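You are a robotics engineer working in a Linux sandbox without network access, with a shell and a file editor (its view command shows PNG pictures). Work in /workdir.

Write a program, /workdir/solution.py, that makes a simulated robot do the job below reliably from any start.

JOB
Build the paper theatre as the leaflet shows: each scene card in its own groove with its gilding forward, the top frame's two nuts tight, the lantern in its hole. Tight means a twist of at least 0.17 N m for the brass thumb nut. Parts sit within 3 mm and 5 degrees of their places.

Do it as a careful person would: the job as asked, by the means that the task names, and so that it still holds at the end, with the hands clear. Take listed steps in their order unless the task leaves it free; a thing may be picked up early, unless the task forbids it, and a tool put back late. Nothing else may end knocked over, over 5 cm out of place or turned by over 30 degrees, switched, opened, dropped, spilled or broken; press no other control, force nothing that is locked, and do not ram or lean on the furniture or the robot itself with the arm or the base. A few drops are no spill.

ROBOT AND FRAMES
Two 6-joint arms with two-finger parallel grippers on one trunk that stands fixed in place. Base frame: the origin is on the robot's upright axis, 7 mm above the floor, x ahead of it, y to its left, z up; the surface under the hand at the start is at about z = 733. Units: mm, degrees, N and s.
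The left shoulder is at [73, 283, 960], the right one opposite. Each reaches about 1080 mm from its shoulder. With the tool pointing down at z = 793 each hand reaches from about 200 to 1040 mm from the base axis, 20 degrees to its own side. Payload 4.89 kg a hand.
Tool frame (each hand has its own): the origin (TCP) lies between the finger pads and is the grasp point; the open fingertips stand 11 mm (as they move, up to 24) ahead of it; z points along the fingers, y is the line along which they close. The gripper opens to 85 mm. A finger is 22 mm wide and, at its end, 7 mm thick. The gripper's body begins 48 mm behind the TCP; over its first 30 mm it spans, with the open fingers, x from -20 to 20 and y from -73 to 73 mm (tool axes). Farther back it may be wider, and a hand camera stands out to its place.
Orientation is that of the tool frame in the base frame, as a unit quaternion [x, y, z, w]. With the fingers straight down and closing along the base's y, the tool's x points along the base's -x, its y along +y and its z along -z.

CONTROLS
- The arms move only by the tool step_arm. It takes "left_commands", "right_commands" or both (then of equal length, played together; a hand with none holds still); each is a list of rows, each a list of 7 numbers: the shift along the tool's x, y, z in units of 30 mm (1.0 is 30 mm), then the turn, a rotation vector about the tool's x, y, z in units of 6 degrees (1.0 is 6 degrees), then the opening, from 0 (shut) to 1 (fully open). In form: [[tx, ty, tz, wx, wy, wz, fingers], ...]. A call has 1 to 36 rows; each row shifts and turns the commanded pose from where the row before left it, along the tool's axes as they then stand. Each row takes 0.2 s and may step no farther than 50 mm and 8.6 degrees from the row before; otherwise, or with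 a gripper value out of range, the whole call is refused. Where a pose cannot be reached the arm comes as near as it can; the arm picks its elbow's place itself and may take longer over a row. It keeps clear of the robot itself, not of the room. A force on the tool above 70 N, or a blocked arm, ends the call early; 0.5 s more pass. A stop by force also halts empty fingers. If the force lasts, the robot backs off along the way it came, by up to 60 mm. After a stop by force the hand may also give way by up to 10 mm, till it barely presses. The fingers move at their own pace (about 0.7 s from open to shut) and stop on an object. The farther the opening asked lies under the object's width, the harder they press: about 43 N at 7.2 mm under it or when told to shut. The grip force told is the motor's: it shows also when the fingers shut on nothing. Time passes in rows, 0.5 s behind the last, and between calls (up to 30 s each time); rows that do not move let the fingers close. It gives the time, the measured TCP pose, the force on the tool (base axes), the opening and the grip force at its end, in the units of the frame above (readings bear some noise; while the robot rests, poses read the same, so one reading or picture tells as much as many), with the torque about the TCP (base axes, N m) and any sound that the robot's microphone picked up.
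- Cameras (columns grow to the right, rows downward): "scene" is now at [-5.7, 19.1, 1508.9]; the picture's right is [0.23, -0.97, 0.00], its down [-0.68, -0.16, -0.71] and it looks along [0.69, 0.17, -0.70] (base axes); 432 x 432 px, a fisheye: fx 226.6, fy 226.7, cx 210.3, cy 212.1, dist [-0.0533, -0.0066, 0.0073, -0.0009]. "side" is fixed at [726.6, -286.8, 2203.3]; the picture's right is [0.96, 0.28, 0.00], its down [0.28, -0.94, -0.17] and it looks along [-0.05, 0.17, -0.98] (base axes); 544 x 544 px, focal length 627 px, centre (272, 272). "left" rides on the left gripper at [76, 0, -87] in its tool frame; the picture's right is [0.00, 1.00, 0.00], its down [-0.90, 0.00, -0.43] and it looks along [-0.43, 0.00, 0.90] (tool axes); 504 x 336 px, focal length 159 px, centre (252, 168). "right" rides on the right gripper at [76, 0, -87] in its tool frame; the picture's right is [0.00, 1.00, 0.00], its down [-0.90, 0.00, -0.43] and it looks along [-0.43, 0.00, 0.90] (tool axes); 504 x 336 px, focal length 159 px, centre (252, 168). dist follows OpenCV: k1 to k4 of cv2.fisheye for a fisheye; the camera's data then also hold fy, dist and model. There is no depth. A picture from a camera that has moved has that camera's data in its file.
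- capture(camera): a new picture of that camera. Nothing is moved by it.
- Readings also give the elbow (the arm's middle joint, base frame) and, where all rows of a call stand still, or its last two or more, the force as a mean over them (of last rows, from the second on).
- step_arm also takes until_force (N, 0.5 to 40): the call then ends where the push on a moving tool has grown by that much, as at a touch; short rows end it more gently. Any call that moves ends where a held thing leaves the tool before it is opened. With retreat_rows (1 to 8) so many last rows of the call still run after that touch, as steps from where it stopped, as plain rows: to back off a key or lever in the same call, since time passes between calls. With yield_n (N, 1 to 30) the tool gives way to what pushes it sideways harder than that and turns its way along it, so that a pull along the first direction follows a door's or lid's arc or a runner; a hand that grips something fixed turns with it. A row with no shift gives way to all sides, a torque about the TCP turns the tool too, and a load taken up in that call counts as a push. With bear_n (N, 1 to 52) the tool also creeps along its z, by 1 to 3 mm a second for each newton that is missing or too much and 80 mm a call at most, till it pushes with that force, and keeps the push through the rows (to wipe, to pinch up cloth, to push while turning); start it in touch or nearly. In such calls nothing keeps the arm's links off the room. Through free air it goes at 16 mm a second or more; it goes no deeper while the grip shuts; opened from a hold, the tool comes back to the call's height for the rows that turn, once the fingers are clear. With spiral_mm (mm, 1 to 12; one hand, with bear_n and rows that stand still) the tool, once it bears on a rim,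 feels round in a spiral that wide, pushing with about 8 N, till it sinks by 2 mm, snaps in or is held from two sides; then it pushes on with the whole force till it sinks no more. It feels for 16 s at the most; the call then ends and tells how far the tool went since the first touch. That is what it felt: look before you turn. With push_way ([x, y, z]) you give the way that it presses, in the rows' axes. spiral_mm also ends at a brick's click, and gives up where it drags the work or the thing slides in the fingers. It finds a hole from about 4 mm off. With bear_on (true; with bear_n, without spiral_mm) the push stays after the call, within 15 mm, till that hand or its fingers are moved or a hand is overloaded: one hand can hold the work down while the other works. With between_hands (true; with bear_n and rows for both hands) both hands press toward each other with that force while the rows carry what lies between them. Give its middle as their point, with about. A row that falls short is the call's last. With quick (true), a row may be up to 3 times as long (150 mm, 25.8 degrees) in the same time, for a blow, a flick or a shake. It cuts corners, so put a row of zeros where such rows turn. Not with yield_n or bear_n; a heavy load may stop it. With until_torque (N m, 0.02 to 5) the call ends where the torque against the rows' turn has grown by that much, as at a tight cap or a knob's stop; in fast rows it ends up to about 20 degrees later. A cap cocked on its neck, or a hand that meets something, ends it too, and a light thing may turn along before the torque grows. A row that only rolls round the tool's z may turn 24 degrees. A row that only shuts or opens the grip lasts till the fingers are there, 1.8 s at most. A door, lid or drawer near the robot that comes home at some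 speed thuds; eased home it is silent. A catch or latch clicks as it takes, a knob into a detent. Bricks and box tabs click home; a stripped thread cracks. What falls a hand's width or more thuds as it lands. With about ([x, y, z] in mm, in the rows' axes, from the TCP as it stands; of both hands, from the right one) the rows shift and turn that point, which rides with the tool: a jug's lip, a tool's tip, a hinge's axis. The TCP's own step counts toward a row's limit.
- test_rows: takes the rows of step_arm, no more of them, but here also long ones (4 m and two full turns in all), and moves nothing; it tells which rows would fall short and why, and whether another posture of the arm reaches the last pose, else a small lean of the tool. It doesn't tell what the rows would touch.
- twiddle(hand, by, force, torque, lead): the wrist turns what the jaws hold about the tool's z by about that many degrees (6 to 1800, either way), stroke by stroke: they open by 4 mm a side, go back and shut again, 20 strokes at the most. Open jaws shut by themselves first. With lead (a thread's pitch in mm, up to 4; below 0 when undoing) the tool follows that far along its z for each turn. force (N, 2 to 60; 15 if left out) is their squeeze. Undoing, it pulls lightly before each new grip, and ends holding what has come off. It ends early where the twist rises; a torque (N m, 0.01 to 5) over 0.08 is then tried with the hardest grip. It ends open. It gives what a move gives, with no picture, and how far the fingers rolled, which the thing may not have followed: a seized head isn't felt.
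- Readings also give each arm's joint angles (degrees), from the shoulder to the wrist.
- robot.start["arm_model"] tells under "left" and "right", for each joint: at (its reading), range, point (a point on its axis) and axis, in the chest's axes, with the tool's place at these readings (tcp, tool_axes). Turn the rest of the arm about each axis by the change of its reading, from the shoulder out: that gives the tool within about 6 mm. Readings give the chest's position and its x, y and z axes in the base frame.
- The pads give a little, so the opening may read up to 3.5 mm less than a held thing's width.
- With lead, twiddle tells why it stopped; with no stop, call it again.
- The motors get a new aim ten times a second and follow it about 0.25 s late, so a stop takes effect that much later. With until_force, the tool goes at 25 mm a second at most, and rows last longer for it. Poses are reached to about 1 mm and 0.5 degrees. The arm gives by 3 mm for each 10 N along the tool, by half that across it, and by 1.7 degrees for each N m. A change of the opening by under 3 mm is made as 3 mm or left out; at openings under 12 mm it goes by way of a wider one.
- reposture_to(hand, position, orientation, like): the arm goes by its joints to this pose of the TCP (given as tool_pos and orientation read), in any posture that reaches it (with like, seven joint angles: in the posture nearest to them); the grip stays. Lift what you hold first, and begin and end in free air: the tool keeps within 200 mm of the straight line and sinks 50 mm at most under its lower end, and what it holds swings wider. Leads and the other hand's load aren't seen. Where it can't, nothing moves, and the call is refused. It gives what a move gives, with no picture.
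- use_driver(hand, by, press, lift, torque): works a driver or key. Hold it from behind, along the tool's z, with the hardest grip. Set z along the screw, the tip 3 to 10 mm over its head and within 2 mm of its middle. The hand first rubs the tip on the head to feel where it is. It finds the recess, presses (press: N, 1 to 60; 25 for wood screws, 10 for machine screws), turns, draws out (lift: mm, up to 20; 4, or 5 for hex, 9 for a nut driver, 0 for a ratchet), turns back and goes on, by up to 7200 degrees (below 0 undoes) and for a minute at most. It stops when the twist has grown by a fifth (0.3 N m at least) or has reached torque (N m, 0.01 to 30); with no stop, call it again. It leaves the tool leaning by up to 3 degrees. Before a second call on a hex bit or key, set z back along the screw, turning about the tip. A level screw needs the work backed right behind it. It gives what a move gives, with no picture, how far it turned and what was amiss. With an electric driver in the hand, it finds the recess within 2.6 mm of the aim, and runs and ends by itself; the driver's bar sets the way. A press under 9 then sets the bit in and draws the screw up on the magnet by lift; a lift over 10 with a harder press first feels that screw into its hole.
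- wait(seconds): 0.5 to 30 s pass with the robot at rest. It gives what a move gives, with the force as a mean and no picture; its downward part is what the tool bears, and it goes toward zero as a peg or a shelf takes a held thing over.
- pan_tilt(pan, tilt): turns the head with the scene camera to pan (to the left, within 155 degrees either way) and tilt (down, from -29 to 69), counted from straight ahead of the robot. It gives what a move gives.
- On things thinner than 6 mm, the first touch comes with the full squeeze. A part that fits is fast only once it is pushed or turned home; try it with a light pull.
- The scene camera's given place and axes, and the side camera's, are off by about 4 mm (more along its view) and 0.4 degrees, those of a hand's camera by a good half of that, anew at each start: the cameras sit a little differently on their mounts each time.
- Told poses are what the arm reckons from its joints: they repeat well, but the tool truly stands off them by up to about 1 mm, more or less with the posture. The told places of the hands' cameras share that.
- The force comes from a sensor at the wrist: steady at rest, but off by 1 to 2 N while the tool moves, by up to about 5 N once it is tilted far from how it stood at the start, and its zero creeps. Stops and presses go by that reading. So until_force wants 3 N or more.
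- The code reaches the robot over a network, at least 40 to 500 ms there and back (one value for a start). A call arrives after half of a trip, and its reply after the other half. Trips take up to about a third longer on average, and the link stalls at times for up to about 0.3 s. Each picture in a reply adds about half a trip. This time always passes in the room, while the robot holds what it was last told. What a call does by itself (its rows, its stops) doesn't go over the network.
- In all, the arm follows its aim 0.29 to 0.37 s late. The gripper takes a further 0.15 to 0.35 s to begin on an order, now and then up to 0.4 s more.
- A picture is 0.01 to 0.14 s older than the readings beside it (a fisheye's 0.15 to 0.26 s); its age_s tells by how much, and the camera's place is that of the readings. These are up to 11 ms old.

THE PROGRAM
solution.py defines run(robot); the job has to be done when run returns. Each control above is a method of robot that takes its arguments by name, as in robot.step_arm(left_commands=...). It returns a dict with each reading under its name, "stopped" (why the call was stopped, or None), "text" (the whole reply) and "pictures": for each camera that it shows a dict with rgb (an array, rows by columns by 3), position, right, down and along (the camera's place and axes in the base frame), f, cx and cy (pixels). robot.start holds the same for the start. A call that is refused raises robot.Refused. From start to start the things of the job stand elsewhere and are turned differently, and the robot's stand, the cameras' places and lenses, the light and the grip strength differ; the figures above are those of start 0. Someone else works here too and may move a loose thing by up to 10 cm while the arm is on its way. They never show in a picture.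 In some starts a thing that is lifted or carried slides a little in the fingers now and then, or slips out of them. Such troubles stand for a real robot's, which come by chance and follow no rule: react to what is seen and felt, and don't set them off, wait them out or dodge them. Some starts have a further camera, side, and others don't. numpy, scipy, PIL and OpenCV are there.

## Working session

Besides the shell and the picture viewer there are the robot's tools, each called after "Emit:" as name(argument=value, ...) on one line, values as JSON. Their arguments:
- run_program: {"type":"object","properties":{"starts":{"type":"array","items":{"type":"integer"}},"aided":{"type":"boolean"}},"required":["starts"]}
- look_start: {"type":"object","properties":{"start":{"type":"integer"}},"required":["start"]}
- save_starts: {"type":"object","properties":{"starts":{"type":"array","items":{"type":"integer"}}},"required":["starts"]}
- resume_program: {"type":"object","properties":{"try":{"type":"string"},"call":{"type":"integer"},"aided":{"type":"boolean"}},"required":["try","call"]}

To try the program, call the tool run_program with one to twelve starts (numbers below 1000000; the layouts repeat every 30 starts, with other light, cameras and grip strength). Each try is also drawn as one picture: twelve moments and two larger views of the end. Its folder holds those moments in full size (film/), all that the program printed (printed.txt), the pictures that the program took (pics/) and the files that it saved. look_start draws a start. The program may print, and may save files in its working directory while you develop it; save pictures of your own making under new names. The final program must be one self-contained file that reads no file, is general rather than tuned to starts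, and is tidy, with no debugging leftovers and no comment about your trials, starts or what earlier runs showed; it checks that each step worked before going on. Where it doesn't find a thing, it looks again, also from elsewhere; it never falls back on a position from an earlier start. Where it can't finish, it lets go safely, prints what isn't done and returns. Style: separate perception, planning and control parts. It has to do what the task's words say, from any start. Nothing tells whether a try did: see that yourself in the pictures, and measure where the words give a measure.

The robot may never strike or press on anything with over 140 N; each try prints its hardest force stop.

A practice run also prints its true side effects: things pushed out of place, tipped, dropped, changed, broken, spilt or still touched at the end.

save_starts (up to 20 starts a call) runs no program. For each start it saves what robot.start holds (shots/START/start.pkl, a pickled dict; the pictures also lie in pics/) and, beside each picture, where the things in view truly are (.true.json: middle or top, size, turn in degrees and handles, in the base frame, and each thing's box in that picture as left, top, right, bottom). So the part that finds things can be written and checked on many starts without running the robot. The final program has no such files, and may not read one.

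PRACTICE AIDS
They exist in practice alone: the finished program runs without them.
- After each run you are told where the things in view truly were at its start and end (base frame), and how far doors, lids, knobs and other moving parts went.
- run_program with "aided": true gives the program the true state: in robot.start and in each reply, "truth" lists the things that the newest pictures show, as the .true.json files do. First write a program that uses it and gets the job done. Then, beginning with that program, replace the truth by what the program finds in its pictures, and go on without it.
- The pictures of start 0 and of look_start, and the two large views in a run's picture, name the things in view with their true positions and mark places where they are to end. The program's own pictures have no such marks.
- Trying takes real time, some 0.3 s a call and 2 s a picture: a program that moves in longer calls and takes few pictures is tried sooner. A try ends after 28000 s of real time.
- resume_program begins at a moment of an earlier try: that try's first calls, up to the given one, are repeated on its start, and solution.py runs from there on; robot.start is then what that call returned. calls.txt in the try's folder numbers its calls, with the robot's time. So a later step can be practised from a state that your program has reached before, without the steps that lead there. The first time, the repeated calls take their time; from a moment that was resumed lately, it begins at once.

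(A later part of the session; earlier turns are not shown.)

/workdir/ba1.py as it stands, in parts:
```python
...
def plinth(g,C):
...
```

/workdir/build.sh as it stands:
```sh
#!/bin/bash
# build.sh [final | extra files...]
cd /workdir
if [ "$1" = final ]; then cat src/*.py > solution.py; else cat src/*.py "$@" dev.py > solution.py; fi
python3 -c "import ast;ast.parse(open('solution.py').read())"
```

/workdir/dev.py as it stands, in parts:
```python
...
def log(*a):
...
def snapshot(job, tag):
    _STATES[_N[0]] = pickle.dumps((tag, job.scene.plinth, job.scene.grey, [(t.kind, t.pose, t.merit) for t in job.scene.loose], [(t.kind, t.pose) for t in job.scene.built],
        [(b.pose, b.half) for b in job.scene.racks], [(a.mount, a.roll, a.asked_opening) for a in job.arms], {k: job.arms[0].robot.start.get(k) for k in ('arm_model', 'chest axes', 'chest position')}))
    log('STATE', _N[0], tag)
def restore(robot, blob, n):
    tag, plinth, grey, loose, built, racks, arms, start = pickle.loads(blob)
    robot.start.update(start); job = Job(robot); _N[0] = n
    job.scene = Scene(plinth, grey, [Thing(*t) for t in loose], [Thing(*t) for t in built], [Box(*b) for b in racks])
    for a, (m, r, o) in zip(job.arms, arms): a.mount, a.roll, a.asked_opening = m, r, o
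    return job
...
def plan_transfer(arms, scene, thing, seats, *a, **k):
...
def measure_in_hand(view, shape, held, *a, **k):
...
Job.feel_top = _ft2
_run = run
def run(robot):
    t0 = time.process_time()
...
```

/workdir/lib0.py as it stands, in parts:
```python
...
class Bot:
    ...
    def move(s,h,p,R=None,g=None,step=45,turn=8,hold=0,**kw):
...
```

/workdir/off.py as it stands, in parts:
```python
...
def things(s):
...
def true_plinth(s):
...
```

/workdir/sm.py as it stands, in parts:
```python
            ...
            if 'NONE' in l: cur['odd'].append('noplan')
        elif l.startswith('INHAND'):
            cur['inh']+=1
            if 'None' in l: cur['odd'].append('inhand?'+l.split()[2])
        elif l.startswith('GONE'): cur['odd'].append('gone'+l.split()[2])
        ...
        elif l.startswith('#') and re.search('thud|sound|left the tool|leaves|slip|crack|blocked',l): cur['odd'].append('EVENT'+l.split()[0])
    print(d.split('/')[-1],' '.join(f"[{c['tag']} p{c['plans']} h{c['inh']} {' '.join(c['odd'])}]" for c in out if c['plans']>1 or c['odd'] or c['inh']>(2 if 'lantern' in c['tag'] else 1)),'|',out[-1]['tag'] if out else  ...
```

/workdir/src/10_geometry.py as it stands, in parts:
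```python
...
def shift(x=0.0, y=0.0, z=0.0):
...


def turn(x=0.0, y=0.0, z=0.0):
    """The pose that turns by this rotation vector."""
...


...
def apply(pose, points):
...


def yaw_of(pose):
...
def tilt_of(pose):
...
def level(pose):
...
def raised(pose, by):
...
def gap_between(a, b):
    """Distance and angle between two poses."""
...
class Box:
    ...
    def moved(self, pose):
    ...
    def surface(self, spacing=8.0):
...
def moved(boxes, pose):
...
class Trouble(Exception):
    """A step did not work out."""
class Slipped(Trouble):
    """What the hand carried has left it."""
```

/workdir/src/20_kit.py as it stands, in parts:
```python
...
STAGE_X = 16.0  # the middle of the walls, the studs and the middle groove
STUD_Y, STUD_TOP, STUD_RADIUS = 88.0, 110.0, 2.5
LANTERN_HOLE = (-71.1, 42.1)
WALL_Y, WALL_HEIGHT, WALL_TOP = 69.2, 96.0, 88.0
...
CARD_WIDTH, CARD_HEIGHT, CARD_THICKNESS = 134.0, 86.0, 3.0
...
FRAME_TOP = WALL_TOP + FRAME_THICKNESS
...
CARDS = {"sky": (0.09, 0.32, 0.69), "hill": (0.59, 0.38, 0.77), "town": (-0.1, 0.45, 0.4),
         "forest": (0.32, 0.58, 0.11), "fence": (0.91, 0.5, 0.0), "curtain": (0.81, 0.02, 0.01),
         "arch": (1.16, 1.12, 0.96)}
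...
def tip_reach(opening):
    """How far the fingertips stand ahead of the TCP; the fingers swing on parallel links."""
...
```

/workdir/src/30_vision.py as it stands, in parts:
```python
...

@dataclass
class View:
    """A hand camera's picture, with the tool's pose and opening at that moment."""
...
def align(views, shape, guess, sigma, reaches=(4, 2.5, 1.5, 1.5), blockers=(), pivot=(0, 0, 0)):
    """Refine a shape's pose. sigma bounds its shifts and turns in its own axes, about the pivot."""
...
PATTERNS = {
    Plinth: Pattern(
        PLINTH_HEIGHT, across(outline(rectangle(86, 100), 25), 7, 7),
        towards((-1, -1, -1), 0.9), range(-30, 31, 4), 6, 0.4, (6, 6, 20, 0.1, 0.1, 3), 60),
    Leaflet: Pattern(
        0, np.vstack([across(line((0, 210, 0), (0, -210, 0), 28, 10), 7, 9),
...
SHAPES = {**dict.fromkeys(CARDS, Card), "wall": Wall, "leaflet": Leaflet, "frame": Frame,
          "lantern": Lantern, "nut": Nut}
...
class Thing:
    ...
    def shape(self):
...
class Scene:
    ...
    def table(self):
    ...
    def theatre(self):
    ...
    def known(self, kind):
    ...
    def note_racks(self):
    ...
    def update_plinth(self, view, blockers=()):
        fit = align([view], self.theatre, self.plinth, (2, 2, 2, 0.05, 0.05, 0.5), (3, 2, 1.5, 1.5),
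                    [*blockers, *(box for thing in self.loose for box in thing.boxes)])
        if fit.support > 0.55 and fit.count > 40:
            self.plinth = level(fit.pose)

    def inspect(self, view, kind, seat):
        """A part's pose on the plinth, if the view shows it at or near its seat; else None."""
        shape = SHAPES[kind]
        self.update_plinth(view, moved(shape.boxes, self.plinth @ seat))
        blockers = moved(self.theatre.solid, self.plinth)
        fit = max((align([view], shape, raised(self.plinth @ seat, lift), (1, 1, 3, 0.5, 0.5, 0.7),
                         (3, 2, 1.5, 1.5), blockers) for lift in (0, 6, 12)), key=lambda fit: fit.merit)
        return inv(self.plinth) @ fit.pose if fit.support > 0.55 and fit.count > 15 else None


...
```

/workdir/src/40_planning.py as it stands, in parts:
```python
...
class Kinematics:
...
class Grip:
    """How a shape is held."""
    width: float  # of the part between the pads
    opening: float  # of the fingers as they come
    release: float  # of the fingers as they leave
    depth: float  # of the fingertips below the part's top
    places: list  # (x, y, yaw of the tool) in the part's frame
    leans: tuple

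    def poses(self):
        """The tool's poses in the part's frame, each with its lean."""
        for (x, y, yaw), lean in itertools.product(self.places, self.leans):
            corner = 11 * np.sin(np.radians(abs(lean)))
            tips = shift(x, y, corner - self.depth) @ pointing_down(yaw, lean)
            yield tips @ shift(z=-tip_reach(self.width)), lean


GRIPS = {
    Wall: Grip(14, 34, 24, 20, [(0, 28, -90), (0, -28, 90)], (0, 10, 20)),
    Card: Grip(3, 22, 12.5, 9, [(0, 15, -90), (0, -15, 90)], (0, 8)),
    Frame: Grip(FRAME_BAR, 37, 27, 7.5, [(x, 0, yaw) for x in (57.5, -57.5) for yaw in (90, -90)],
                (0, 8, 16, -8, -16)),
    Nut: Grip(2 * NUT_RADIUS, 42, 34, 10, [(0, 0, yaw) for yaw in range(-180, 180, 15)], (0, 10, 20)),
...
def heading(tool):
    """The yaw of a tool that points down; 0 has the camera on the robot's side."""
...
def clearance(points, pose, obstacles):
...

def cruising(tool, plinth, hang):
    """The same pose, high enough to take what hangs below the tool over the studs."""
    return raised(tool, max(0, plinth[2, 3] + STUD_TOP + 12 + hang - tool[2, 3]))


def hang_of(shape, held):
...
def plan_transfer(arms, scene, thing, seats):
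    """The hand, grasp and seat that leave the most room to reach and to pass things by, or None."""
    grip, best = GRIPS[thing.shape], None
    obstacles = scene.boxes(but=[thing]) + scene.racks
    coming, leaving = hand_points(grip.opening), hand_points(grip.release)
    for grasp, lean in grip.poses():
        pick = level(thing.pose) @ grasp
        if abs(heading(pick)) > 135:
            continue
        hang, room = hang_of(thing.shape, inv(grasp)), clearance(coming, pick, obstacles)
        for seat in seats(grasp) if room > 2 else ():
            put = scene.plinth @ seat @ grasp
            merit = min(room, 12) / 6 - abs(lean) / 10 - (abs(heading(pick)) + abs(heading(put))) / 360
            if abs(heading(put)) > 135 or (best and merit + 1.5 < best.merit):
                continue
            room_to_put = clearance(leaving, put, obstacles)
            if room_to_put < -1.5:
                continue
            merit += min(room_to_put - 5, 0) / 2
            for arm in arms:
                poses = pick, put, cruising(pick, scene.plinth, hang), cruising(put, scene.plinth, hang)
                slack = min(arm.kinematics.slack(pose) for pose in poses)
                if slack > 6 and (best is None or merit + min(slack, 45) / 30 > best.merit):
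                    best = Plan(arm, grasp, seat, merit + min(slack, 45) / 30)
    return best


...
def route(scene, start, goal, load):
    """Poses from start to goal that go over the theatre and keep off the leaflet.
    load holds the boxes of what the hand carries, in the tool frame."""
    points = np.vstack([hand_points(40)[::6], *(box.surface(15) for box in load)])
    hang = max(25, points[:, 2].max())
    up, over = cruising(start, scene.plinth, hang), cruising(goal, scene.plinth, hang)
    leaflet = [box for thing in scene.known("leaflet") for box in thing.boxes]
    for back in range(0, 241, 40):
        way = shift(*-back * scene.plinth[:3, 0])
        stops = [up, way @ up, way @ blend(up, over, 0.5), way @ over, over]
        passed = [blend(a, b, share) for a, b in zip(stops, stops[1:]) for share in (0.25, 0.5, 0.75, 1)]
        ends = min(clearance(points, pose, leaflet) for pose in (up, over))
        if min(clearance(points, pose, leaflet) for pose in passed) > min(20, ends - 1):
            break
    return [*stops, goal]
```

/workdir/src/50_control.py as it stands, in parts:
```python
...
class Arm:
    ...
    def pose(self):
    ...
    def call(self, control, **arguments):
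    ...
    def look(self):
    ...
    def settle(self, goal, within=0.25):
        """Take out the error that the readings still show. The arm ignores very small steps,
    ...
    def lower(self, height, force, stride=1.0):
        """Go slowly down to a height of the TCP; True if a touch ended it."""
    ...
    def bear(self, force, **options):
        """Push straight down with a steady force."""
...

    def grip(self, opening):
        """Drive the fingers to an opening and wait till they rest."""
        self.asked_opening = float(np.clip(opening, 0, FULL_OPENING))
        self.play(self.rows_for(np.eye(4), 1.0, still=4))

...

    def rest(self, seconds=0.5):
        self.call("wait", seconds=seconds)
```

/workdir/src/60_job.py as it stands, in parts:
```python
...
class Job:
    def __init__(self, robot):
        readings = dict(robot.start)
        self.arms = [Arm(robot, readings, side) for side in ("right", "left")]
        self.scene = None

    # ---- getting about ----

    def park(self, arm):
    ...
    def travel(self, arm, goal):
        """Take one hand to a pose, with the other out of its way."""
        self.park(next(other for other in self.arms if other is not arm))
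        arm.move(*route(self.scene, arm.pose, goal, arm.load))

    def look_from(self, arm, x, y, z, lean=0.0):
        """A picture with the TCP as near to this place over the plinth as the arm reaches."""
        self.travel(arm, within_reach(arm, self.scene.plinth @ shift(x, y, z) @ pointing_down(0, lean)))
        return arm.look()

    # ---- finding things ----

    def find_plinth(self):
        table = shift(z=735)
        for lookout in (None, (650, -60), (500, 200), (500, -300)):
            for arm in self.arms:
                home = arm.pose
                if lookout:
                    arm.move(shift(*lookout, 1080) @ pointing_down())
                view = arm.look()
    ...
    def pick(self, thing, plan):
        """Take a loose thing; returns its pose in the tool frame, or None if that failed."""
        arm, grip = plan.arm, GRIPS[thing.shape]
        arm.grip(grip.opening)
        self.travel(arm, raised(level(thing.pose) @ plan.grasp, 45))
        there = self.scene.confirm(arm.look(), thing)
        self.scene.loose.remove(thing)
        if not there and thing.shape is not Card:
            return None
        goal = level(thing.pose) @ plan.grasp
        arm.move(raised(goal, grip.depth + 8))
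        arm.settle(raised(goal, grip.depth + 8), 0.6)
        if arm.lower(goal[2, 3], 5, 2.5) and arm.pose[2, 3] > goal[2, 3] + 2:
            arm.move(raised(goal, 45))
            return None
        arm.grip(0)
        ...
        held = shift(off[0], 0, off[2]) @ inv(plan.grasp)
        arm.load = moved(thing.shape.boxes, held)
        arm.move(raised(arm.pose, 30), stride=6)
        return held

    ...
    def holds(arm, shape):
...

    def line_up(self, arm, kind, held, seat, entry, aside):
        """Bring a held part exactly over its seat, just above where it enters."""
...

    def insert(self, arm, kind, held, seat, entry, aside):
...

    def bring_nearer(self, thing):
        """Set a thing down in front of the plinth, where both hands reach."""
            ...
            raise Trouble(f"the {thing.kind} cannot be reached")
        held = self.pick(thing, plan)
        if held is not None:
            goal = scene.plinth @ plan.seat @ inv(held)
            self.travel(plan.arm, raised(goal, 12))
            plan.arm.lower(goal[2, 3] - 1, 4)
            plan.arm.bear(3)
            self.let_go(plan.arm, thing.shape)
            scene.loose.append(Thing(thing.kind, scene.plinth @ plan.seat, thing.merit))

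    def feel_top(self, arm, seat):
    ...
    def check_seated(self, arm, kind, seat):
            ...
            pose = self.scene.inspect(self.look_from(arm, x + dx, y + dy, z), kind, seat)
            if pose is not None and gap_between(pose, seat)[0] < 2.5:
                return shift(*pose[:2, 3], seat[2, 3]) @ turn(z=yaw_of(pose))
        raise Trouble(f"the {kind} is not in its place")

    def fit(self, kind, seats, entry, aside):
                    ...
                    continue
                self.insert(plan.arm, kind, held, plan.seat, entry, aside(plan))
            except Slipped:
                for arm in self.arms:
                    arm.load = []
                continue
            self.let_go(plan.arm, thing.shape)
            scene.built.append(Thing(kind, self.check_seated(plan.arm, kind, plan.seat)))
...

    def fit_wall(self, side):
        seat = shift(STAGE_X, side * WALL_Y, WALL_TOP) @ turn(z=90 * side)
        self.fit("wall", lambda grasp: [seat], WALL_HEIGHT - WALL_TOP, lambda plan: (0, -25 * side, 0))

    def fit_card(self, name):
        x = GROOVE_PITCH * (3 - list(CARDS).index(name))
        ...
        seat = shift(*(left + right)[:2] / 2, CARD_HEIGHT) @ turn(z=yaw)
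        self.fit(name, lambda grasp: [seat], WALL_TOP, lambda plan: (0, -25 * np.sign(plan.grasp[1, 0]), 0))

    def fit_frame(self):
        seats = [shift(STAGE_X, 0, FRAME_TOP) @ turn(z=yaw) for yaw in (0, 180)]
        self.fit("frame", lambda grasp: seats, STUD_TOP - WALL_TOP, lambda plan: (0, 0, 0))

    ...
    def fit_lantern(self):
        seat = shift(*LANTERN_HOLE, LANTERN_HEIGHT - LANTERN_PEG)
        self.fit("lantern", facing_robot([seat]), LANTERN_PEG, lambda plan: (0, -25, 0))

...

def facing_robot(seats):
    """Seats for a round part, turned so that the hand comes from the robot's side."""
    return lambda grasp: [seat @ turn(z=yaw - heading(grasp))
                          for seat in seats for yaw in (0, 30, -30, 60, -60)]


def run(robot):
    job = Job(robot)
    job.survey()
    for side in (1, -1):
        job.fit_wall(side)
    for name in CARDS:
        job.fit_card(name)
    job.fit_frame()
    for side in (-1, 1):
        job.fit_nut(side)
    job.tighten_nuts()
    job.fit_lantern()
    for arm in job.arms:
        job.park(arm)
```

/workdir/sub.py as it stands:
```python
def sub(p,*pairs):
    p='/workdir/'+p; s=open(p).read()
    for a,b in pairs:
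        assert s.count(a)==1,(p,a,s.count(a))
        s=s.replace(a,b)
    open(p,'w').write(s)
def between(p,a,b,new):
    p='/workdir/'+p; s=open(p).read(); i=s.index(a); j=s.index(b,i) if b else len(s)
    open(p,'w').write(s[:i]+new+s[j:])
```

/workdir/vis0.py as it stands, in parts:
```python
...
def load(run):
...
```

```bash
cd /workdir && cp -r src tmp/src_before_020 && cat > tmp/e1.py <<'EOF'
import sys; sys.path.insert(0,'/workdir')
from sub import *
# ---- planning
between('src/40_planning.py','def cruising(','@dataclass\nclass Plan','''def cruising(tool, plinth, load):
    """The same pose, high enough to take the fingers and their load (boxes in the tool frame)
    over the studs, even if the load sags."""
    hang = tip_reach(0)
    for box in load:
        corners = box.surface(np.inf) @ tool[:3, :3].T
        hang = max(hang, 8 + (0.1 * norm(corners[:, :2], axis=1) - corners[:, 2]).max())
    return raised(tool, max(0, plinth[2, 3] + STUD_TOP + 12 + hang - tool[2, 3]))


''')
sub('src/40_planning.py',
('''        hang, room = hang_of(thing.shape, inv(grasp)), clearance(coming, pick, obstacles)
''','''        load, room = moved(thing.shape.boxes, inv(grasp)), clearance(coming, pick, obstacles)
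'''),
('''                poses = pick, put, cruising(pick, scene.plinth, hang), cruising(put, scene.plinth, hang)
''',''),
('''            merit += min(room_to_put - 5, 0) / 2
''','''            merit += min(room_to_put - 5, 0) / 2
            poses = [pick, put, *(cruising(pose, scene.plinth, load) for pose in (pick, put))]
'''),
('''    hang = max(25, points[:, 2].max())
    up, over = cruising(start, scene.plinth, hang), cruising(goal, scene.plinth, hang)
''','''    up, over = cruising(start, scene.plinth, load), cruising(goal, scene.plinth, load)
'''),
('''    leans: tuple

''','''    leans: tuple
    short: float = -5.0  # the hand ends at least this far above where it would seat the part

'''),
('Card: Grip(3, 22, 12.5, 9, [(0, 15, -90), (0, -15, 90)], (0, 8)),','Card: Grip(3, 22, 12.5, 12, [(0, 15, -90), (0, -15, 90)], (0, 8), short=3),'),
('''            room_to_put = clearance(leaving, put, obstacles)
''','''            room_to_put = clearance(leaving, raised(put, max(grip.short, 0)), obstacles)
'''))
# ---- control
sub('src/50_control.py',
('''    def grip(self, opening):''','''    def sink(self, height, force=4, stride=1.0):
        """Go down to a height of the TCP, lightly pushing past what only brushes the load;
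        True if something bars the way."""
        while self.pose[2, 3] > height + 1 and self.lower(height, force, stride):
            touched = self.pose[2, 3]
            if touched > height + 1:
                self.bear(5)
                if self.pose[2, 3] > touched - 1.5:
                    return True
        return False

    def grip(self, opening):'''),
('''
    def rest(self, seconds=0.5):
        self.call("wait", seconds=seconds)
''',''))
# ---- vision
sub('src/30_vision.py',
('''            self.plinth = level(fit.pose)

''','''            self.plinth = level(fit.pose)
        elif fit.support < 0.4 and fit.count > 100 * fit.support:
            raise Trouble("the theatre is not where it stood")

'''),
('''        fit = max((align([view], shape, raised(self.plinth @ seat, lift), (1, 1, 3, 0.5, 0.5, 0.7),
                         (3, 2, 1.5, 1.5), blockers) for lift in (0, 6, 12)), key=lambda fit: fit.merit)
''','''        lifts = (0,) if shape in (Nut, Lantern) else (0, 6, 12)  # a small part's height is not seen
        fit = max((align([view], shape, raised(self.plinth @ seat, lift), (1, 1, 1.5, 0.5, 0.5, 0.7),
                         (3, 2, 1.5, 1.5), blockers) for lift in lifts), key=lambda fit: fit.merit)
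'''))
EOF
python3 tmp/e1.py; grep -n "hang" src/*.py; grep -B3 -A1 "sup=0.48" runs/01[78]*/log.txt | cut -c1-200 | tail -8; grep "SEATED" runs/018*/log.txt | cut -c1-120
```

```text
src/20_kit.py:126:        corners = np.abs(edges[:, 3]) > 0.5  # seen edge-on, only these tell how the card hangs
src/40_planning.py:87:    hang = tip_reach(0)
src/40_planning.py:90:        hang = max(hang, 8 + (0.1 * norm(corners[:, :2], axis=1) - corners[:, 2]).max())
src/40_planning.py:91:    return raised(tool, max(0, plinth[2, 3] + STUD_TOP + 12 + hang - tool[2, 3]))
src/60_job.py:122:        hang = hang_of(shape, held)
src/60_job.py:123:        self.travel(arm, cruising(scene.plinth @ shift(*aside) @ seat @ inv(held), scene.plinth, hang))
src/60_job.py:131:        arm.move(cruising(goal, scene.plinth, hang), goal, stride=15)
runs/018_start7/log.txt:   fit Frame views=[288] x=[ 0.92  0.06 -0.94  0.08 -0.17 -0.16] sd=[0.08 0.44 0.26 0.36 0.3  0.08] sup=0.48 n=76
runs/018_start7/log.txt-   fit Frame views=[288] x=[-0.53  0.19 -2.29 -0.03 -0.25 -0.11] sd=[0.09 0.43 0.25 0.36 0.29 0.12] sup=0.40 n=63
--
runs/018_start8/log.txt-#22 t=49.9 left step_arm n=4  p=[698.2 119.3 902.4] w=85.1 F=[-0.7 -0.4 -0.1] M=[ 0.03 -0.12  0.02]  
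runs/018_start8/log.txt-   fit OpenHand views=[17, 19, 21, 23] x=[ 1.22  0.68  3.48  0.32 -0.96  0.52] sd=[0.13 0.11 0.08 0.1  0.08 0.04] sup=0.65 n=323
runs/018_start8/log.txt-   fit OpenHand views=[17, 19, 21, 23] x=[ 2.78 -1.4  -1.08  0.   -0.13 -0.25] sd=[0.2  0.17 0.11 0.13 0.15 0.07] sup=0.29 n=152
runs/018_start8/log.txt:   fit OpenHand views=[17, 19, 21, 23] x=[ 0.59  3.83 -1.22  0.77 -0.78  0.34] sd=[0.16 0.12 0.08 0.11 0.1  0.05] sup=0.48 n=250
runs/018_start8/log.txt-   fit OpenHand views=[17, 19, 21, 23] x=[-1.29 -0.37  4.86 -0.05 -0.07 -0.02] sd=[0.08 0.1  0.06 0.09 0.06 0.03] sup=0.95 n=454
runs/018_start10/log.txt:SEATED wall [ 0.17  0.1   0.23 -0.46 -0.29 -0.38]
runs/018_start10/log.txt:SEATED wall [ 0.25 -0.07 -0.22  0.11 -0.06 -0.07]
runs/018_start10/log.txt:SEATED frame [-0.02  0.38 -0.25  0.09 -0.06  0.15]
runs/018_start10/log.txt:SEATED nut [-0.39  0.59  2.3  -0.    0.03  0.  ]
runs/018_start5/log.txt:SEATED wall [-0.01  0.02  0.33  0.09  0.07 -0.29]
runs/018_start5/log.txt:SEATED wall [ 0.52 -0.09 -0.4   0.21 -0.11  0.14]
runs/018_start5/log.txt:SEATED frame [ 0.03 -0.31 -0.02 -0.14  0.14 -0.01]
runs/018_start5/log.txt:SEATED nut [-0.45  0.36  1.87  0.01  0.02  0.  ]
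runs/018_start5/log.txt:SEATED nut [-0.16 -0.31  1.67  0.04 -0.03 -0.  ]
runs/018_start5/log.txt:SEATED lantern [-0.45 -0.56  5.26 -0.47  0.03  0.  ]
runs/018_start5/log.txt:SEATED lantern [-0.92 -0.09  4.93  0.06  0.09  0.  ]
runs/018_start5/log.txt:SEATED lantern [-1.21 -0.49  7.11  0.01  0.26 -0.  ]
runs/018_start6/log.txt:SEATED wall [-0.18  0.26  0.04 -0.1   0.09 -0.09]
runs/018_start6/log.txt:SEATED wall [ 0.39  0.42  0.04 -0.24  0.23 -0.24]
runs/018_start6/log.txt:SEATED frame [-0.23  0.06  0.74 -0.01 -0.03  0.32]
runs/018_start6/log.txt:SEATED nut [0.2  0.68 1.55 0.03 0.01 0.  ]
runs/018_start6/log.txt:SEATED nut [-0.88 -0.37  2.41  0.04  0.04 -0.  ]
runs/018_start6/log.txt:SEATED nut [-0.23  0.16  1.11  0.    0.02 -0.  ]
runs/018_start6/log.txt:SEATED lantern [-0.63  1.6   8.35  0.03  0.42  0.  ]
runs/018_start6/log.txt:SEATED lantern [-0.15  0.41 -0.03  0.    0.02 -0.  ]
runs/018_start7/log.txt:SEATED wall [ 0.13  0.01  0.06 -0.24 -0.01 -0.04]
runs/018_start7/log.txt:SEATED wall [ 0.03  0.08  0.06  0.24 -0.11  0.33]
runs/018_start7/log.txt:SEATED frame [ 0.32  0.07  0.03 -0.01 -0.13 -0.13]
runs/018_start8/log.txt:SEATED wall [-0.03  0.43  0.25 -0.29 -0.13 -0.22]
runs/018_start8/log.txt:SEATED wall [ 0.27 -0.18 -0.04 -0.01 -0.07 -0.17]
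runs/018_start8/log.txt:SEATED frame [-0.15 -0.47  1.37 -0.08  0.11 -0.03]
runs/018_start8/log.txt:SEATED nut [-0.4  -0.2  -0.05 -0.01  0.06  0.  ]
runs/018_start8/log.txt:SEATED nut [ 0.01  0.02 -0.97  0.01  0.06  0.  ]
runs/018_start8/log.txt:SEATED lantern [ 0.11 -0.63  0.32 -0.39 -0.18 -0.  ]
runs/018_start9/log.txt:SEATED wall [ 0.09 -0.33 -0.57 -0.31 -0.14 -0.28]
runs/018_start9/log.txt:SEATED wall [ 0.41 -0.04 -0.31  0.08 -0.06 -0.02]
runs/018_start9/log.txt:SEATED frame None
runs/018_start9/log.txt:SEATED frame None
runs/018_start9/log.txt:SEATED frame None
```

```bash
cd /workdir && cat > tmp/e2.py <<'EOF'
import sys; sys.path.insert(0,'/workdir')
from sub import *
between('src/60_job.py','    def line_up(','    def bring_nearer','''    def check_hold(self, arm, shape, picked, held):
        """Measure a held part's pose in the tool frame anew, and the theatre's pose with it."""
        view = arm.look()
        if not self.holds(arm, shape):
            raise Slipped(f"a part slipped out of the {arm.side} hand")
        measured = measure_in_hand(view, shape, picked)
        held = held if measured is None else measured
        arm.load = moved(shape.boxes, held)
        self.scene.update_plinth(view, moved(arm.load, view.tool))
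        return held

    def line_up(self, arm, shape, picked, seat, entry, aside):
        """Bring a held part over its seat, a little above where it enters. The first look is
        from aside, where the part does not hide the theatre. Tells the tool's pose that seats it."""
        scene = self.scene
        self.travel(arm, cruising(scene.plinth @ shift(y=aside) @ seat @ inv(picked), scene.plinth, arm.load))
        held = self.check_hold(arm, shape, picked, picked)
        hover = raised(scene.plinth @ seat @ inv(held), entry + 13)
        arm.move(cruising(hover, scene.plinth, arm.load), hover, stride=15)
        if shape is Card:
            view = arm.look()
            scene.update_plinth(view, moved(arm.load, view.tool))
        else:
            held = self.check_hold(arm, shape, picked, held)
        return scene.plinth @ seat @ inv(held)

    def insert(self, arm, shape, picked, seat, entry, aside):
        """Lower a held part into its seat, which it enters so far above; False if it won't go."""
        for attempt, (dx, dy) in enumerate(NUDGES):
            goal = self.line_up(arm, shape, picked, seat, entry, aside)
            goal = shift(*self.scene.plinth[:3, :3] @ (dx, dy, 0)) @ goal
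            as_picked = (self.scene.plinth @ seat @ inv(picked))[2, 3]
            goal[2, 3] = seated = max(goal[2, 3], as_picked)
            arm.settle(raised(goal, entry + 8))
            if arm.sink(seated + max(entry - 7, 2)):
                if attempt == 0 or shape not in (Nut, Lantern):
                    continue
                arm.bear(8, spiral_mm=4)
            if not arm.sink(seated + 9, 6, 4.0):
                arm.sink(as_picked + GRIPS[shape].short)
            if arm.pose[2, 3] < seated + (12 if shape is Card else 3.5):
                return True
        return False

    def let_go(self, arm, shape):
        arm.grip(GRIPS[shape].release)
        arm.load, self.carried = [], None
        arm.move(raised(arm.pose, 30), stride=8)

    def set_down(self, place=None):
        """Set the carried thing down, by default where it came from."""
        arm, thing, picked = self.carried
        thing.pose = level(thing.pose) if place is None else place
        self.travel(arm, raised(thing.pose @ inv(picked), 45))
        held = measure_in_hand(arm.look(), thing.shape, picked)
        goal = thing.pose @ inv(picked if held is None else held)
        arm.settle(raised(goal, 25))
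        arm.sink(goal[2, 3] - 3)
        self.let_go(arm, thing.shape)
        self.scene.loose.append(thing)

''')
sub('src/60_job.py',
('''        held = self.pick(thing, plan)
        if held is not None:
            goal = scene.plinth @ plan.seat @ inv(held)
            self.travel(plan.arm, raised(goal, 12))
            plan.arm.lower(goal[2, 3] - 1, 4)
            plan.arm.bear(3)
            self.let_go(plan.arm, thing.shape)
            scene.loose.append(Thing(thing.kind, scene.plinth @ plan.seat, thing.merit))
''','''        if self.pick(thing, plan) is not None:
            self.set_down(scene.plinth @ plan.seat)
'''),
('''        arm.load = moved(thing.shape.boxes, held)
        arm.move(raised(arm.pose, 30), stride=6)
''','''        arm.load, self.carried = moved(thing.shape.boxes, held), (arm, thing, held)
        arm.move(raised(arm.pose, 30), stride=6)
'''),
('''        self.scene = None
''','''        self.scene = None
        self.carried = None  # the arm, the thing in its hand, and how that was picked up
'''),
('''-460)]
''','''-460)]
NUDGES = ((0, 0), (0, 0), (0.7, 0), (-0.7, 0), (0, 0.9), (0, -0.9))  # of the aim, try by try
'''),
('''            if pose is not None and gap_between(pose, seat)[0] < 2.5:
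''','''            if pose is not None and (np.abs(pose[:3, 3] - seat[:3, 3]) < (2, 2, 4)).all():
'''),
('''                self.insert(plan.arm, kind, held, plan.seat, entry, aside(plan))
            except Slipped:
                for arm in self.arms:
                    arm.load = []
                continue
''','''                if not self.insert(plan.arm, thing.shape, held, plan.seat, entry, aside(plan)):
                    self.set_down()
                    continue
            except Slipped:
                self.carried[0].load, self.carried = [], None
                continue
'''),
('lambda plan: (0, -25 * side, 0))\n\n    def fit_card','lambda plan: -25 * side)\n\n    def fit_card'),
('lambda plan: (0, -25 * np.sign(plan.grasp[1, 0]), 0))','lambda plan: -25 * np.sign(plan.grasp[1, 0]))'),
('lambda plan: (0, 0, 0))','lambda plan: 0)'),
('lambda plan: (0, -25 * side, 0))','lambda plan: -25 * side)'),
('lambda plan: (0, -25, 0))','lambda plan: -25)'),
)
between('src/60_job.py','def facing_robot',None,'''def facing_robot(seats):
    """Seats for a round part, turned so that the hand comes from the robot's side."""
    return lambda grasp: [seat @ turn(z=yaw - heading(grasp))
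                          for seat in seats for yaw in (0, 30, -30, 60, -60)]


def run(robot):
    job = Job(robot)
    steps = [("finding the parts", job.survey),
             ("the left wall", job.fit_wall, 1),
             ("the right wall", job.fit_wall, -1),
             *((f"the {name} card", job.fit_card, name) for name in CARDS),
             ("the top frame", job.fit_frame),
             ("the right nut", job.fit_nut, -1),
             ("the left nut", job.fit_nut, 1),
             ("tightening the nuts", job.tighten_nuts),
             ("the lantern", job.fit_lantern)]
    for done, (_, step, *arguments) in enumerate(steps):
        try:
            step(*arguments)
        except (Trouble, robot.Refused) as trouble:
            print(f"Stopped: {trouble}. Not done: {', '.join(name for name, *_ in steps[done:])}.")
            break
    else:
        print("The theatre is built.")
    try:
        job.withdraw()
    except (Trouble, robot.Refused) as trouble:
        print(f"The hands could not be cleared: {trouble}.")
''')
sub('src/60_job.py',
('''    # ---- finding things ----
''','''    def withdraw(self):
        """Put back what is still held and take both hands out of the way."""
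        if self.carried:
            self.set_down()
        for arm in self.arms:
            self.park(arm)

    # ---- finding things ----
'''))
sub('dev.py',
("[(b.pose, b.half) for b in job.scene.racks], [","([(b.pose, b.half) for b in job.scene.racks], job.scene.rows), ["),
("[Box(*b) for b in racks])","racks[1], [Box(*b) for b in racks[0]])"),
("_run = run\n","""def _tinit(self, *a):
    import traceback; Exception.__init__(self, *a); log('TROUBLE' if type(self) is Trouble else 'SLIPPED', a, [f'{f.name}:{f.lineno}' for f in traceback.extract_stack()[-5:-1]])
Trouble.__init__ = _tinit
_sd = Job.set_down
def _sd2(self, *a):
    log('SETDOWN'); return _sd(self, *a)
Job.set_down = _sd2
_lu = Job.line_up
def _lu2(self, *a):
    g = _lu(self, *a); log('LINEUP', g[:3, 3]); return g
Job.line_up = _lu2
_run = run
"""))
sub('sm.py',
("""        elif l.startswith('INHAND'):
            cur['inh']+=1
""","""        elif l.startswith('LINEUP'): cur['inh']+=1
        elif l.startswith('SETDOWN'): cur['odd'].append('SETDOWN')
        elif l.startswith('INHAND'):
"""),
("c['inh']>(2 if 'lantern' in c['tag'] else 1)","c['inh']>1"),
("if 'None' in l: cur['odd'].append('inhand?'","if ' None' in l.split('TRUE')[0]: cur['odd'].append('inhand?'"))
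EOF
python3 tmp/e2.py
cat > src/00_about.py <<'EOF'
"""Builds the paper theatre in the leaflet's order: the two grooved walls, the seven scene cards
from the back to the front, the top frame, its two thumb nuts and the lantern.

The hand cameras find every part, and measure it again in the hand, by fitting its edges to the
pictures. Parts go in under a light force and are checked in their seats by sight or by touch.
"""
EOF
cat > t6.py <<'EOF'
# planning feasibility in all layouts from the true places
from off import *
class A:
    def __init__(s,d,h): s.side=h; s.kinematics=Kinematics(d,h)
import sys
for s in range(30):
    d=pickle.load(open(f'shots/{s}/start.pkl','rb')); arms=[A(d,h) for h in('right','left')]; P=true_plinth(s)
    sc=Scene(P); o=[f'{s:2d} P={P[0,3]:.0f},{P[1,3]:4.0f}']
    for t in things(s):
        n=t['name']; k={'grooved wall':'wall','top frame':'frame','brass thumb nut':'nut'}.get(n, n.split()[0] if 'scene card' in n else 'lantern' if 'lantern' in n else None)
        if k:
            yaw=yaw_of(P)+((t['yaw']+90-yaw_of(P)+90)%180-90 if k=='frame' else 0)
            sc.loose.append(Thing(k,shift(*t['centre'][:2],sc.table[2,3]+PATTERNS[SHAPES[k]].height)@turn(z=yaw)))
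    sc.note_racks()
    def do(k,seats,near):
        c=sc.known(k)
        if not c: o.append(k+'?'); return
        th=min(c,key=lambda t:norm(t.pose[:3,3]-apply(P,near))); p=plan_transfer(arms,sc,th,seats); sc.loose.remove(th)
        if p is None: o.append(k+' NONE'); return
        sc.built.append(Thing(k,p.seat))
        if tilt_of(p.grasp)>1 or p.merit<2: o.append(f'{k} {p.arm.side[0]} l{tilt_of(p.grasp):.0f} {p.merit:.1f}')
    for side in(1,-1): do('wall',lambda g:[shift(STAGE_X, side * WALL_Y, WALL_TOP) @ turn(z=90 * side)],(0,70*side,0))
    for i,n in enumerate(CARDS): do(n,lambda g:[shift(STAGE_X+16*(3-i),0,CARD_HEIGHT)],(0,0,0))
    do('frame',lambda g:[shift(STAGE_X, 0, FRAME_TOP) @ turn(z=yaw) for yaw in (0, 180)],(0,0,0))
    for side in(-1,1): do('nut',facing_robot([shift(STAGE_X,side*88,117)]),(0,88*side,0))
    do('lantern',facing_robot([shift(*LANTERN_HOLE,60)]),(0,0,0))
    print(' | '.join(o))
EOF
python3 t6.py
```

```text
 0 P=676, -90 | hill r l0 -0.0 | town r l0 -0.0 | forest r l0 -0.0 | fence l l0 -0.0 | curtain r l0 -0.0 | arch r l0 -0.0 | lantern r l10 2.5
 1 P=707,  92 | hill l l0 -0.0 | town l l0 -0.1 | forest l l0 -0.0 | fence l l0 -0.0 | curtain l l0 -0.0 | arch l l0 -0.0 | lantern r l10 2.5
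 2 P=718, -97 | hill r l0 -0.1 | town r l0 -0.0 | forest r l0 -0.0 | fence l l0 -0.2 | curtain r l0 -0.0 | arch r l0 -0.0 | lantern r l10 2.5
 3 P=657, -37 | hill l l0 -0.0 | town r l0 -0.0 | forest r l0 -0.0 | fence l l0 -0.0 | curtain l l0 -0.1 | arch r l0 -0.0 | lantern r l10 2.3
 4 P=644, -33 | hill l l0 -0.0 | town r l0 -0.1 | forest r l0 -0.0 | fence l l0 -0.0 | curtain r l0 -0.1 | arch r l0 -0.0 | lantern r l10 2.4
 5 P=709,  27 | hill l l0 -0.1 | town l l0 -0.0 | forest r l0 -0.0 | fence l l0 -0.0 | curtain r l0 -0.0 | arch l l0 -0.0 | lantern r l10 2.5
 6 P=590, -63 | hill r l0 -0.0 | town r l0 -0.1 | forest r l0 -0.3 | fence r l0 -0.0 | curtain l l0 -0.3 | arch r l0 -0.0 | lantern r l10 2.2
 7 P=589,-186 | hill r l0 -0.0 | town r l0 -0.1 | forest r l0 -0.5 | fence r l0 -0.0 | curtain r l0 -0.7 | arch r l0 -0.0 | lantern r l10 2.0
 8 P=653,-117 | hill r l0 -0.0 | town r l0 -0.0 | forest r l0 -0.0 | fence r l0 -0.0 | curtain r l0 -0.3 | arch r l0 -0.0 | lantern r l10 2.3
 9 P=615,-204 | hill r l0 -0.1 | town r l0 -0.0 | forest r l0 -0.4 | fence r l0 -0.0 | curtain r l0 -0.6 | arch r l0 -0.0 | lantern r l10 2.1
10 P=696,  38 | hill l l0 -0.0 | town l l0 -0.0 | forest r l0 -0.0 | fence l l0 -0.0 | curtain r l0 -0.0 | arch l l0 -0.0 | lantern r l10 2.5
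11 P=748,-178 | hill r l0 -0.1 | town r l0 -0.0 | forest r l0 -0.0 | fence r l0 -0.5 | curtain r l0 -0.0 | arch r l0 -0.0 | nut l l20 0.6 | lantern r l10 2.5
12 P=637,-175 | hill r l0 -0.1 | town r l0 -0.0 | forest r l0 -0.3 | fence r l0 -0.0 | curtain r l0 -0.5 | arch r l0 -0.0 | lantern r l10 2.1
13 P=600, -57 | hill r l0 -0.0 | town r l0 -0.0 | forest r l0 -0.3 | fence r l0 -0.0 | curtain l l0 -0.1 | arch r l0 -0.0 | lantern r l10 2.1
14 P=734,-227 | hill r l0 -0.0 | town r l0 -0.1 | forest r l0 -0.0 | fence r l0 -0.0 | curtain r l0 -0.0 | arch r l0 -0.0 | nut l l10 2.2 | lantern r l10 2.5
15 P=735, -91 | hill r l0 -0.5 | town r l0 -0.0 | forest r l0 -0.1 | fence l l0 -0.4 | curtain r l0 -0.0 | arch l l0 -0.1 | lantern r l10 2.5
16 P=729, -12 | hill l l0 -0.4 | town l l0 -0.2 | forest r l0 -0.0 | fence l l0 -0.0 | curtain r l0 -0.0 | arch l l0 -0.0 | nut l l10 0.8 | lantern r l10 2.5
17 P=715,  68 | hill l l0 -0.0 | town l l0 -0.0 | forest l l0 -0.2 | fence l l0 -0.0 | curtain l l0 -0.0 | arch l l0 -0.0 | lantern r l10 2.5
18 P=665,  -5 | hill l l0 -0.0 | town r l0 -0.1 | forest r l0 -0.1 | fence l l0 -0.0 | curtain r l0 -0.0 | arch l l0 -0.0 | lantern r l10 2.5
19 P=700,  49 | hill l l0 -0.0 | town l l0 -0.0 | forest r l0 -0.0 | fence l l0 -0.0 | curtain r l0 -0.0 | arch l l0 -0.0 | nut l l10 2.2 | lantern r l10 2.5
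20 P=689, -69 | hill r l0 -0.1 | town r l0 -0.1 | forest r l0 -0.0 | fence l l0 -0.0 | curtain r l0 -0.0 | arch r l0 -0.0 | lantern r l10 2.5
21 P=756,-126 | hill r l0 -0.5 | town r l0 -0.0 | forest r l0 -0.1 | fence r l0 -1.1 | curtain r l0 -0.0 | arch r l0 -0.1 | nut l l20 1.1 | lantern r l10 2.5
22 P=651,-118 | hill r l0 -0.1 | town r l0 -0.0 | forest r l0 -0.2 | fence r l0 -0.0 | curtain r l0 -0.4 | arch r l0 -0.0 | lantern r l10 2.1
23 P=599,-136 | hill r l0 -0.1 | town r l0 -0.0 | forest r l0 -0.5 | fence r l0 -0.0 | curtain r l0 -0.6 | arch r l0 -0.0 | lantern r l10 1.9
24 P=718, -31 | hill l l0 -0.3 | town r l0 -0.1 | forest r l0 -0.1 | fence l l0 -0.0 | curtain r l0 -0.0 | arch l l0 -0.0 | lantern r l10 2.5
25 P=682,-104 | hill r l0 -0.0 | town r l0 -0.0 | forest r l0 -0.0 | fence l l0 -0.0 | curtain r l0 -0.1 | arch r l0 -0.0 | lantern r l10 2.4
26 P=725,  66 | hill l l0 -0.1 | town l l0 -0.0 | forest r l0 -0.4 | fence l l0 -0.0 | curtain l l0 -0.1 | arch l l0 -0.0 | lantern r l10 2.5
27 P=609, -42 | hill l l0 -0.0 | town r l0 -0.0 | forest l l0 -0.2 | fence l l0 -0.0 | curtain l l0 -0.0 | arch r l0 -0.0 | lantern r l10 2.1
28 P=765, -24 | hill l l0 -0.8 | town r l0 -0.4 | forest r l0 -0.2 | fence l l0 -0.2 | curtain r l0 -0.0 | arch l l0 -0.0 | nut l l10 2.0 | lantern r l10 2.5
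29 P=756,-125 | hill r l0 -0.2 | town r l0 -0.1 | forest r l0 -0.1 | fence r l0 -0.6 | curtain r l0 -0.0 | arch r l0 -0.0 | lantern r l10 2.5
```

```bash
cd /workdir && ./build.sh && df -h /workdir | tail -1
```

```text
/dev/vda        252G  2.0G   80G   3% /
```

Emit:
run_program(starts=[7,9,10,11], aided=true)

```text
start 7: the program ran to its end; ended at 1264 s after 436 calls; force stops 0; side effects: none; picture: runs/020_start7/film.png
truly, at the start (base frame, mm): grooved wall middle [647.0, 45.0, 802.0], turned 175.0 degrees; grooved wall middle [567.0, -420.0, 802.0], turned 175.0 degrees; sky scene card middle [518.0, -416.0, 797.0], turned -95.0 degrees; hill scene card middle [559.0, 52.0, 797.0], turned -95.0 degrees; town scene card middle [480.0, 59.0, 797.0], turned -95.0 degrees; forest scene card middle [479.0, -412.0, 797.0], turned -95.0 degrees; fence scene card middle [598.0, 49.0, 797.0], turned -95.0 degrees; curtain scene card middle [440.0, -409.0, 797.0], turned -95.0 degrees; arch scene card middle [518.0, 56.0, 797.0], turned -95.0 degrees; top frame middle [718.0, -534.0, 753.0], turned 6.0 degrees; toy street lantern middle [499.0, -534.0, 787.0], turned -95.0 degrees; brass thumb nut middle [700.0, 185.0, 756.0], turned -77.0 degrees; brass thumb nut middle [457.0, -148.0, 756.0], turned 158.0 degrees; theatre plinth middle [589.0, -186.0, 813.0], turned -95.0 degrees; leaflet middle [859.0, -179.0, 882.0], turned -75.0 degrees
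truly, at the end (base frame, mm): grooved wall middle [612.0, -119.0, 807.0], turned -95.0 degrees; grooved wall middle [599.0, -257.0, 807.0], turned 85.0 degrees; sky scene card middle [653.0, -193.0, 810.0], turned -95.0 degrees; hill scene card middle [637.0, -191.0, 810.0], turned -95.0 degrees; town scene card middle [621.0, -191.0, 810.0], turned -95.0 degrees; forest scene card middle [605.0, -189.0, 810.0], turned -95.0 degrees; fence scene card middle [589.0, -187.0, 810.0], turned -95.0 degrees; curtain scene card middle [573.0, -186.0, 810.0], turned -95.0 degrees; arch scene card middle [558.0, -184.0, 810.0], turned -95.0 degrees; top frame middle [606.0, -188.0, 859.0], turned 85.0 degrees; toy street lantern middle [523.0, -138.0, 793.0], turned 175.0 degrees; brass thumb nut middle [613.0, -100.0, 871.0], turned -116.0 degrees; brass thumb nut middle [597.0, -275.0, 871.0], turned 133.0 degrees
The theatre is built.

start 9: the program ran to its end; ended at 1522 s after 482 calls; force stops 0; side effects: none; picture: runs/020_start9/film.png
truly, at the start (base frame, mm): grooved wall middle [679.0, 25.0, 801.0], turned 174.0 degrees; grooved wall middle [588.0, -438.0, 801.0], turned 174.0 degrees; sky scene card middle [539.0, -432.0, 796.0], turned -96.0 degrees; hill scene card middle [592.0, 35.0, 796.0], turned -96.0 degrees; town scene card middle [512.0, 44.0, 796.0], turned -96.0 degrees; forest scene card middle [500.0, -428.0, 796.0], turned -96.0 degrees; fence scene card middle [630.0, 31.0, 796.0], turned -96.0 degrees; curtain scene card middle [462.0, -424.0, 796.0], turned -96.0 degrees; arch scene card middle [551.0, 39.0, 796.0], turned -96.0 degrees; top frame middle [727.0, -499.0, 753.0], turned -80.0 degrees; toy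 street lantern middle [517.0, -550.0, 787.0], turned -96.0 degrees; brass thumb nut middle [726.0, 33.0, 755.0], turned 94.0 degrees; brass thumb nut middle [475.0, -94.0, 755.0], turned -32.0 degrees; theatre plinth middle [615.0, -204.0, 812.0], turned -96.0 degrees; leaflet middle [931.0, -121.0, 881.0], turned -80.0 degrees
truly, at the end (base frame, mm): grooved wall middle [640.0, -137.0, 806.0], turned -96.0 degrees; grooved wall middle [625.0, -275.0, 806.0], turned 84.0 degrees; sky scene card middle [679.0, -212.0, 809.0], turned -96.0 degrees; hill scene card middle [663.0, -210.0, 809.0], turned -96.0 degrees; town scene card middle [648.0, -208.0, 809.0], turned -96.0 degrees; forest scene card middle [632.0, -206.0, 809.0], turned -96.0 degrees; fence scene card middle [616.0, -204.0, 809.0], turned -97.0 degrees; curtain scene card middle [601.0, -203.0, 809.0], turned -96.0 degrees; arch scene card middle [584.0, -201.0, 809.0], turned -96.0 degrees; top frame middle [632.0, -206.0, 858.0], turned 84.0 degrees; toy street lantern middle [550.0, -155.0, 793.0], turned 174.0 degrees; brass thumb nut middle [641.0, -118.0, 870.0], turned 53.0 degrees; brass thumb nut middle [622.0, -293.0, 870.0], turned -83.0 degrees
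The theatre is built.

start 10: the program ran to its end; ended at 215 s after 120 calls; force stops 0; side effects: none; picture: runs/020_start10/film.png
truly, at the start (base frame, mm): grooved wall middle [730.0, 274.0, 783.0], turned -179.0 degrees; grooved wall middle [698.0, -197.0, 783.0], turned -179.0 degrees; sky scene card middle [649.0, -197.0, 778.0], turned -89.0 degrees; hill scene card middle [642.0, 273.0, 778.0], turned -89.0 degrees; town scene card middle [562.0, 271.0, 778.0], turned -89.0 degrees; forest scene card middle [610.0, -198.0, 778.0], turned -89.0 degrees; fence scene card middle [681.0, 273.0, 778.0], turned -89.0 degrees; curtain scene card middle [571.0, -199.0, 778.0], turned -89.0 degrees; arch scene card middle [601.0, 272.0, 778.0], turned -89.0 degrees; top frame middle [839.0, -238.0, 735.0], turned -98.0 degrees; toy street lantern middle [642.0, -318.0, 769.0], turned -89.0 degrees; brass thumb nut middle [679.0, 490.0, 737.0], turned -120.0 degrees; brass thumb nut middle [823.0, 287.0, 737.0], turned 25.0 degrees; theatre plinth middle [696.0, 38.0, 794.0], turned -89.0 degrees
truly, at the end (base frame, mm): grooved wall middle [707.0, 307.0, 787.0], turned -179.0 degrees; grooved wall middle [711.0, 108.0, 788.0], turned -89.0 degrees; sky scene card middle [649.0, -197.0, 778.0], turned -89.0 degrees; hill scene card middle [642.0, 273.0, 778.0], turned -89.0 degrees; town scene card middle [562.0, 271.0, 778.0], turned -89.0 degrees; forest scene card middle [610.0, -198.0, 778.0], turned -89.0 degrees; fence scene card middle [680.0, 279.0, 778.0], turned -89.0 degrees; curtain scene card middle [571.0, -199.0, 778.0], turned -89.0 degrees; arch scene card middle [601.0, 272.0, 778.0], turned -89.0 degrees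; top frame middle [839.0, -238.0, 735.0], turned -98.0 degrees; toy street lantern middle [642.0, -318.0, 769.0], turned -89.0 degrees; brass thumb nut middle [679.0, 490.0, 737.0], turned -120.0 degrees; brass thumb nut middle [823.0, 287.0, 737.0], turned 25.0 degrees
Stopped: the wall was not found. Not done: the right wall, the sky card, the hill card, the town card, the forest card, the fence card, the curtain card, the arch card, the top frame, the right nut, the left nut, tightening the nuts, the lantern.

start 11: the program ran to its end; ended at 173 s after 81 calls; force stops 0; side effects: none; picture: runs/020_start11/film.png
truly, at the start (base frame, mm): grooved wall middle [811.0, 52.0, 803.0], turned 174.0 degrees; grooved wall middle [721.0, -411.0, 803.0], turned 174.0 degrees; sky scene card middle [672.0, -406.0, 798.0], turned -96.0 degrees; hill scene card middle [724.0, 61.0, 798.0], turned -96.0 degrees; town scene card middle [644.0, 70.0, 798.0], turned -96.0 degrees; forest scene card middle [634.0, -402.0, 798.0], turned -96.0 degrees; fence scene card middle [762.0, 57.0, 798.0], turned -96.0 degrees; curtain scene card middle [595.0, -398.0, 798.0], turned -96.0 degrees; arch scene card middle [683.0, 65.0, 798.0], turned -96.0 degrees; top frame middle [810.0, -453.0, 754.0], turned -97.0 degrees; toy street lantern middle [651.0, -525.0, 788.0], turned -96.0 degrees; brass thumb nut middle [817.0, 225.0, 757.0], turned 171.0 degrees; brass thumb nut middle [947.0, 105.0, 757.0], turned -84.0 degrees; theatre plinth middle [748.0, -178.0, 814.0], turned -96.0 degrees
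truly, at the end (base frame, mm): grooved wall middle [771.0, -111.0, 808.0], turned -96.0 degrees; grooved wall middle [760.0, -248.0, 812.0], turned 84.0 degrees; sky scene card middle [672.0, -406.0, 798.0], turned -96.0 degrees; hill scene card middle [724.0, 61.0, 798.0], turned -96.0 degrees; town scene card middle [644.0, 70.0, 798.0], turned -96.0 degrees; forest scene card middle [634.0, -402.0, 798.0], turned -96.0 degrees; fence scene card middle [762.0, 57.0, 798.0], turned -96.0 degrees; curtain scene card middle [595.0, -398.0, 798.0], turned -96.0 degrees; arch scene card middle [683.0, 65.0, 798.0], turned -96.0 degrees; top frame middle [810.0, -453.0, 754.0], turned -97.0 degrees; toy street lantern middle [651.0, -525.0, 788.0], turned -96.0 degrees; brass thumb nut middle [817.0, 225.0, 757.0], turned 171.0 degrees; brass thumb nut middle [947.0, 105.0, 757.0], turned -84.0 degrees
Stopped: the wall is not in its place. Not done: the right wall, the sky card, the hill card, the town card, the forest card, the fence card, the curtain card, the arch card, the top frame, the right nut, the left nut, tightening the nuts, the lantern.
```

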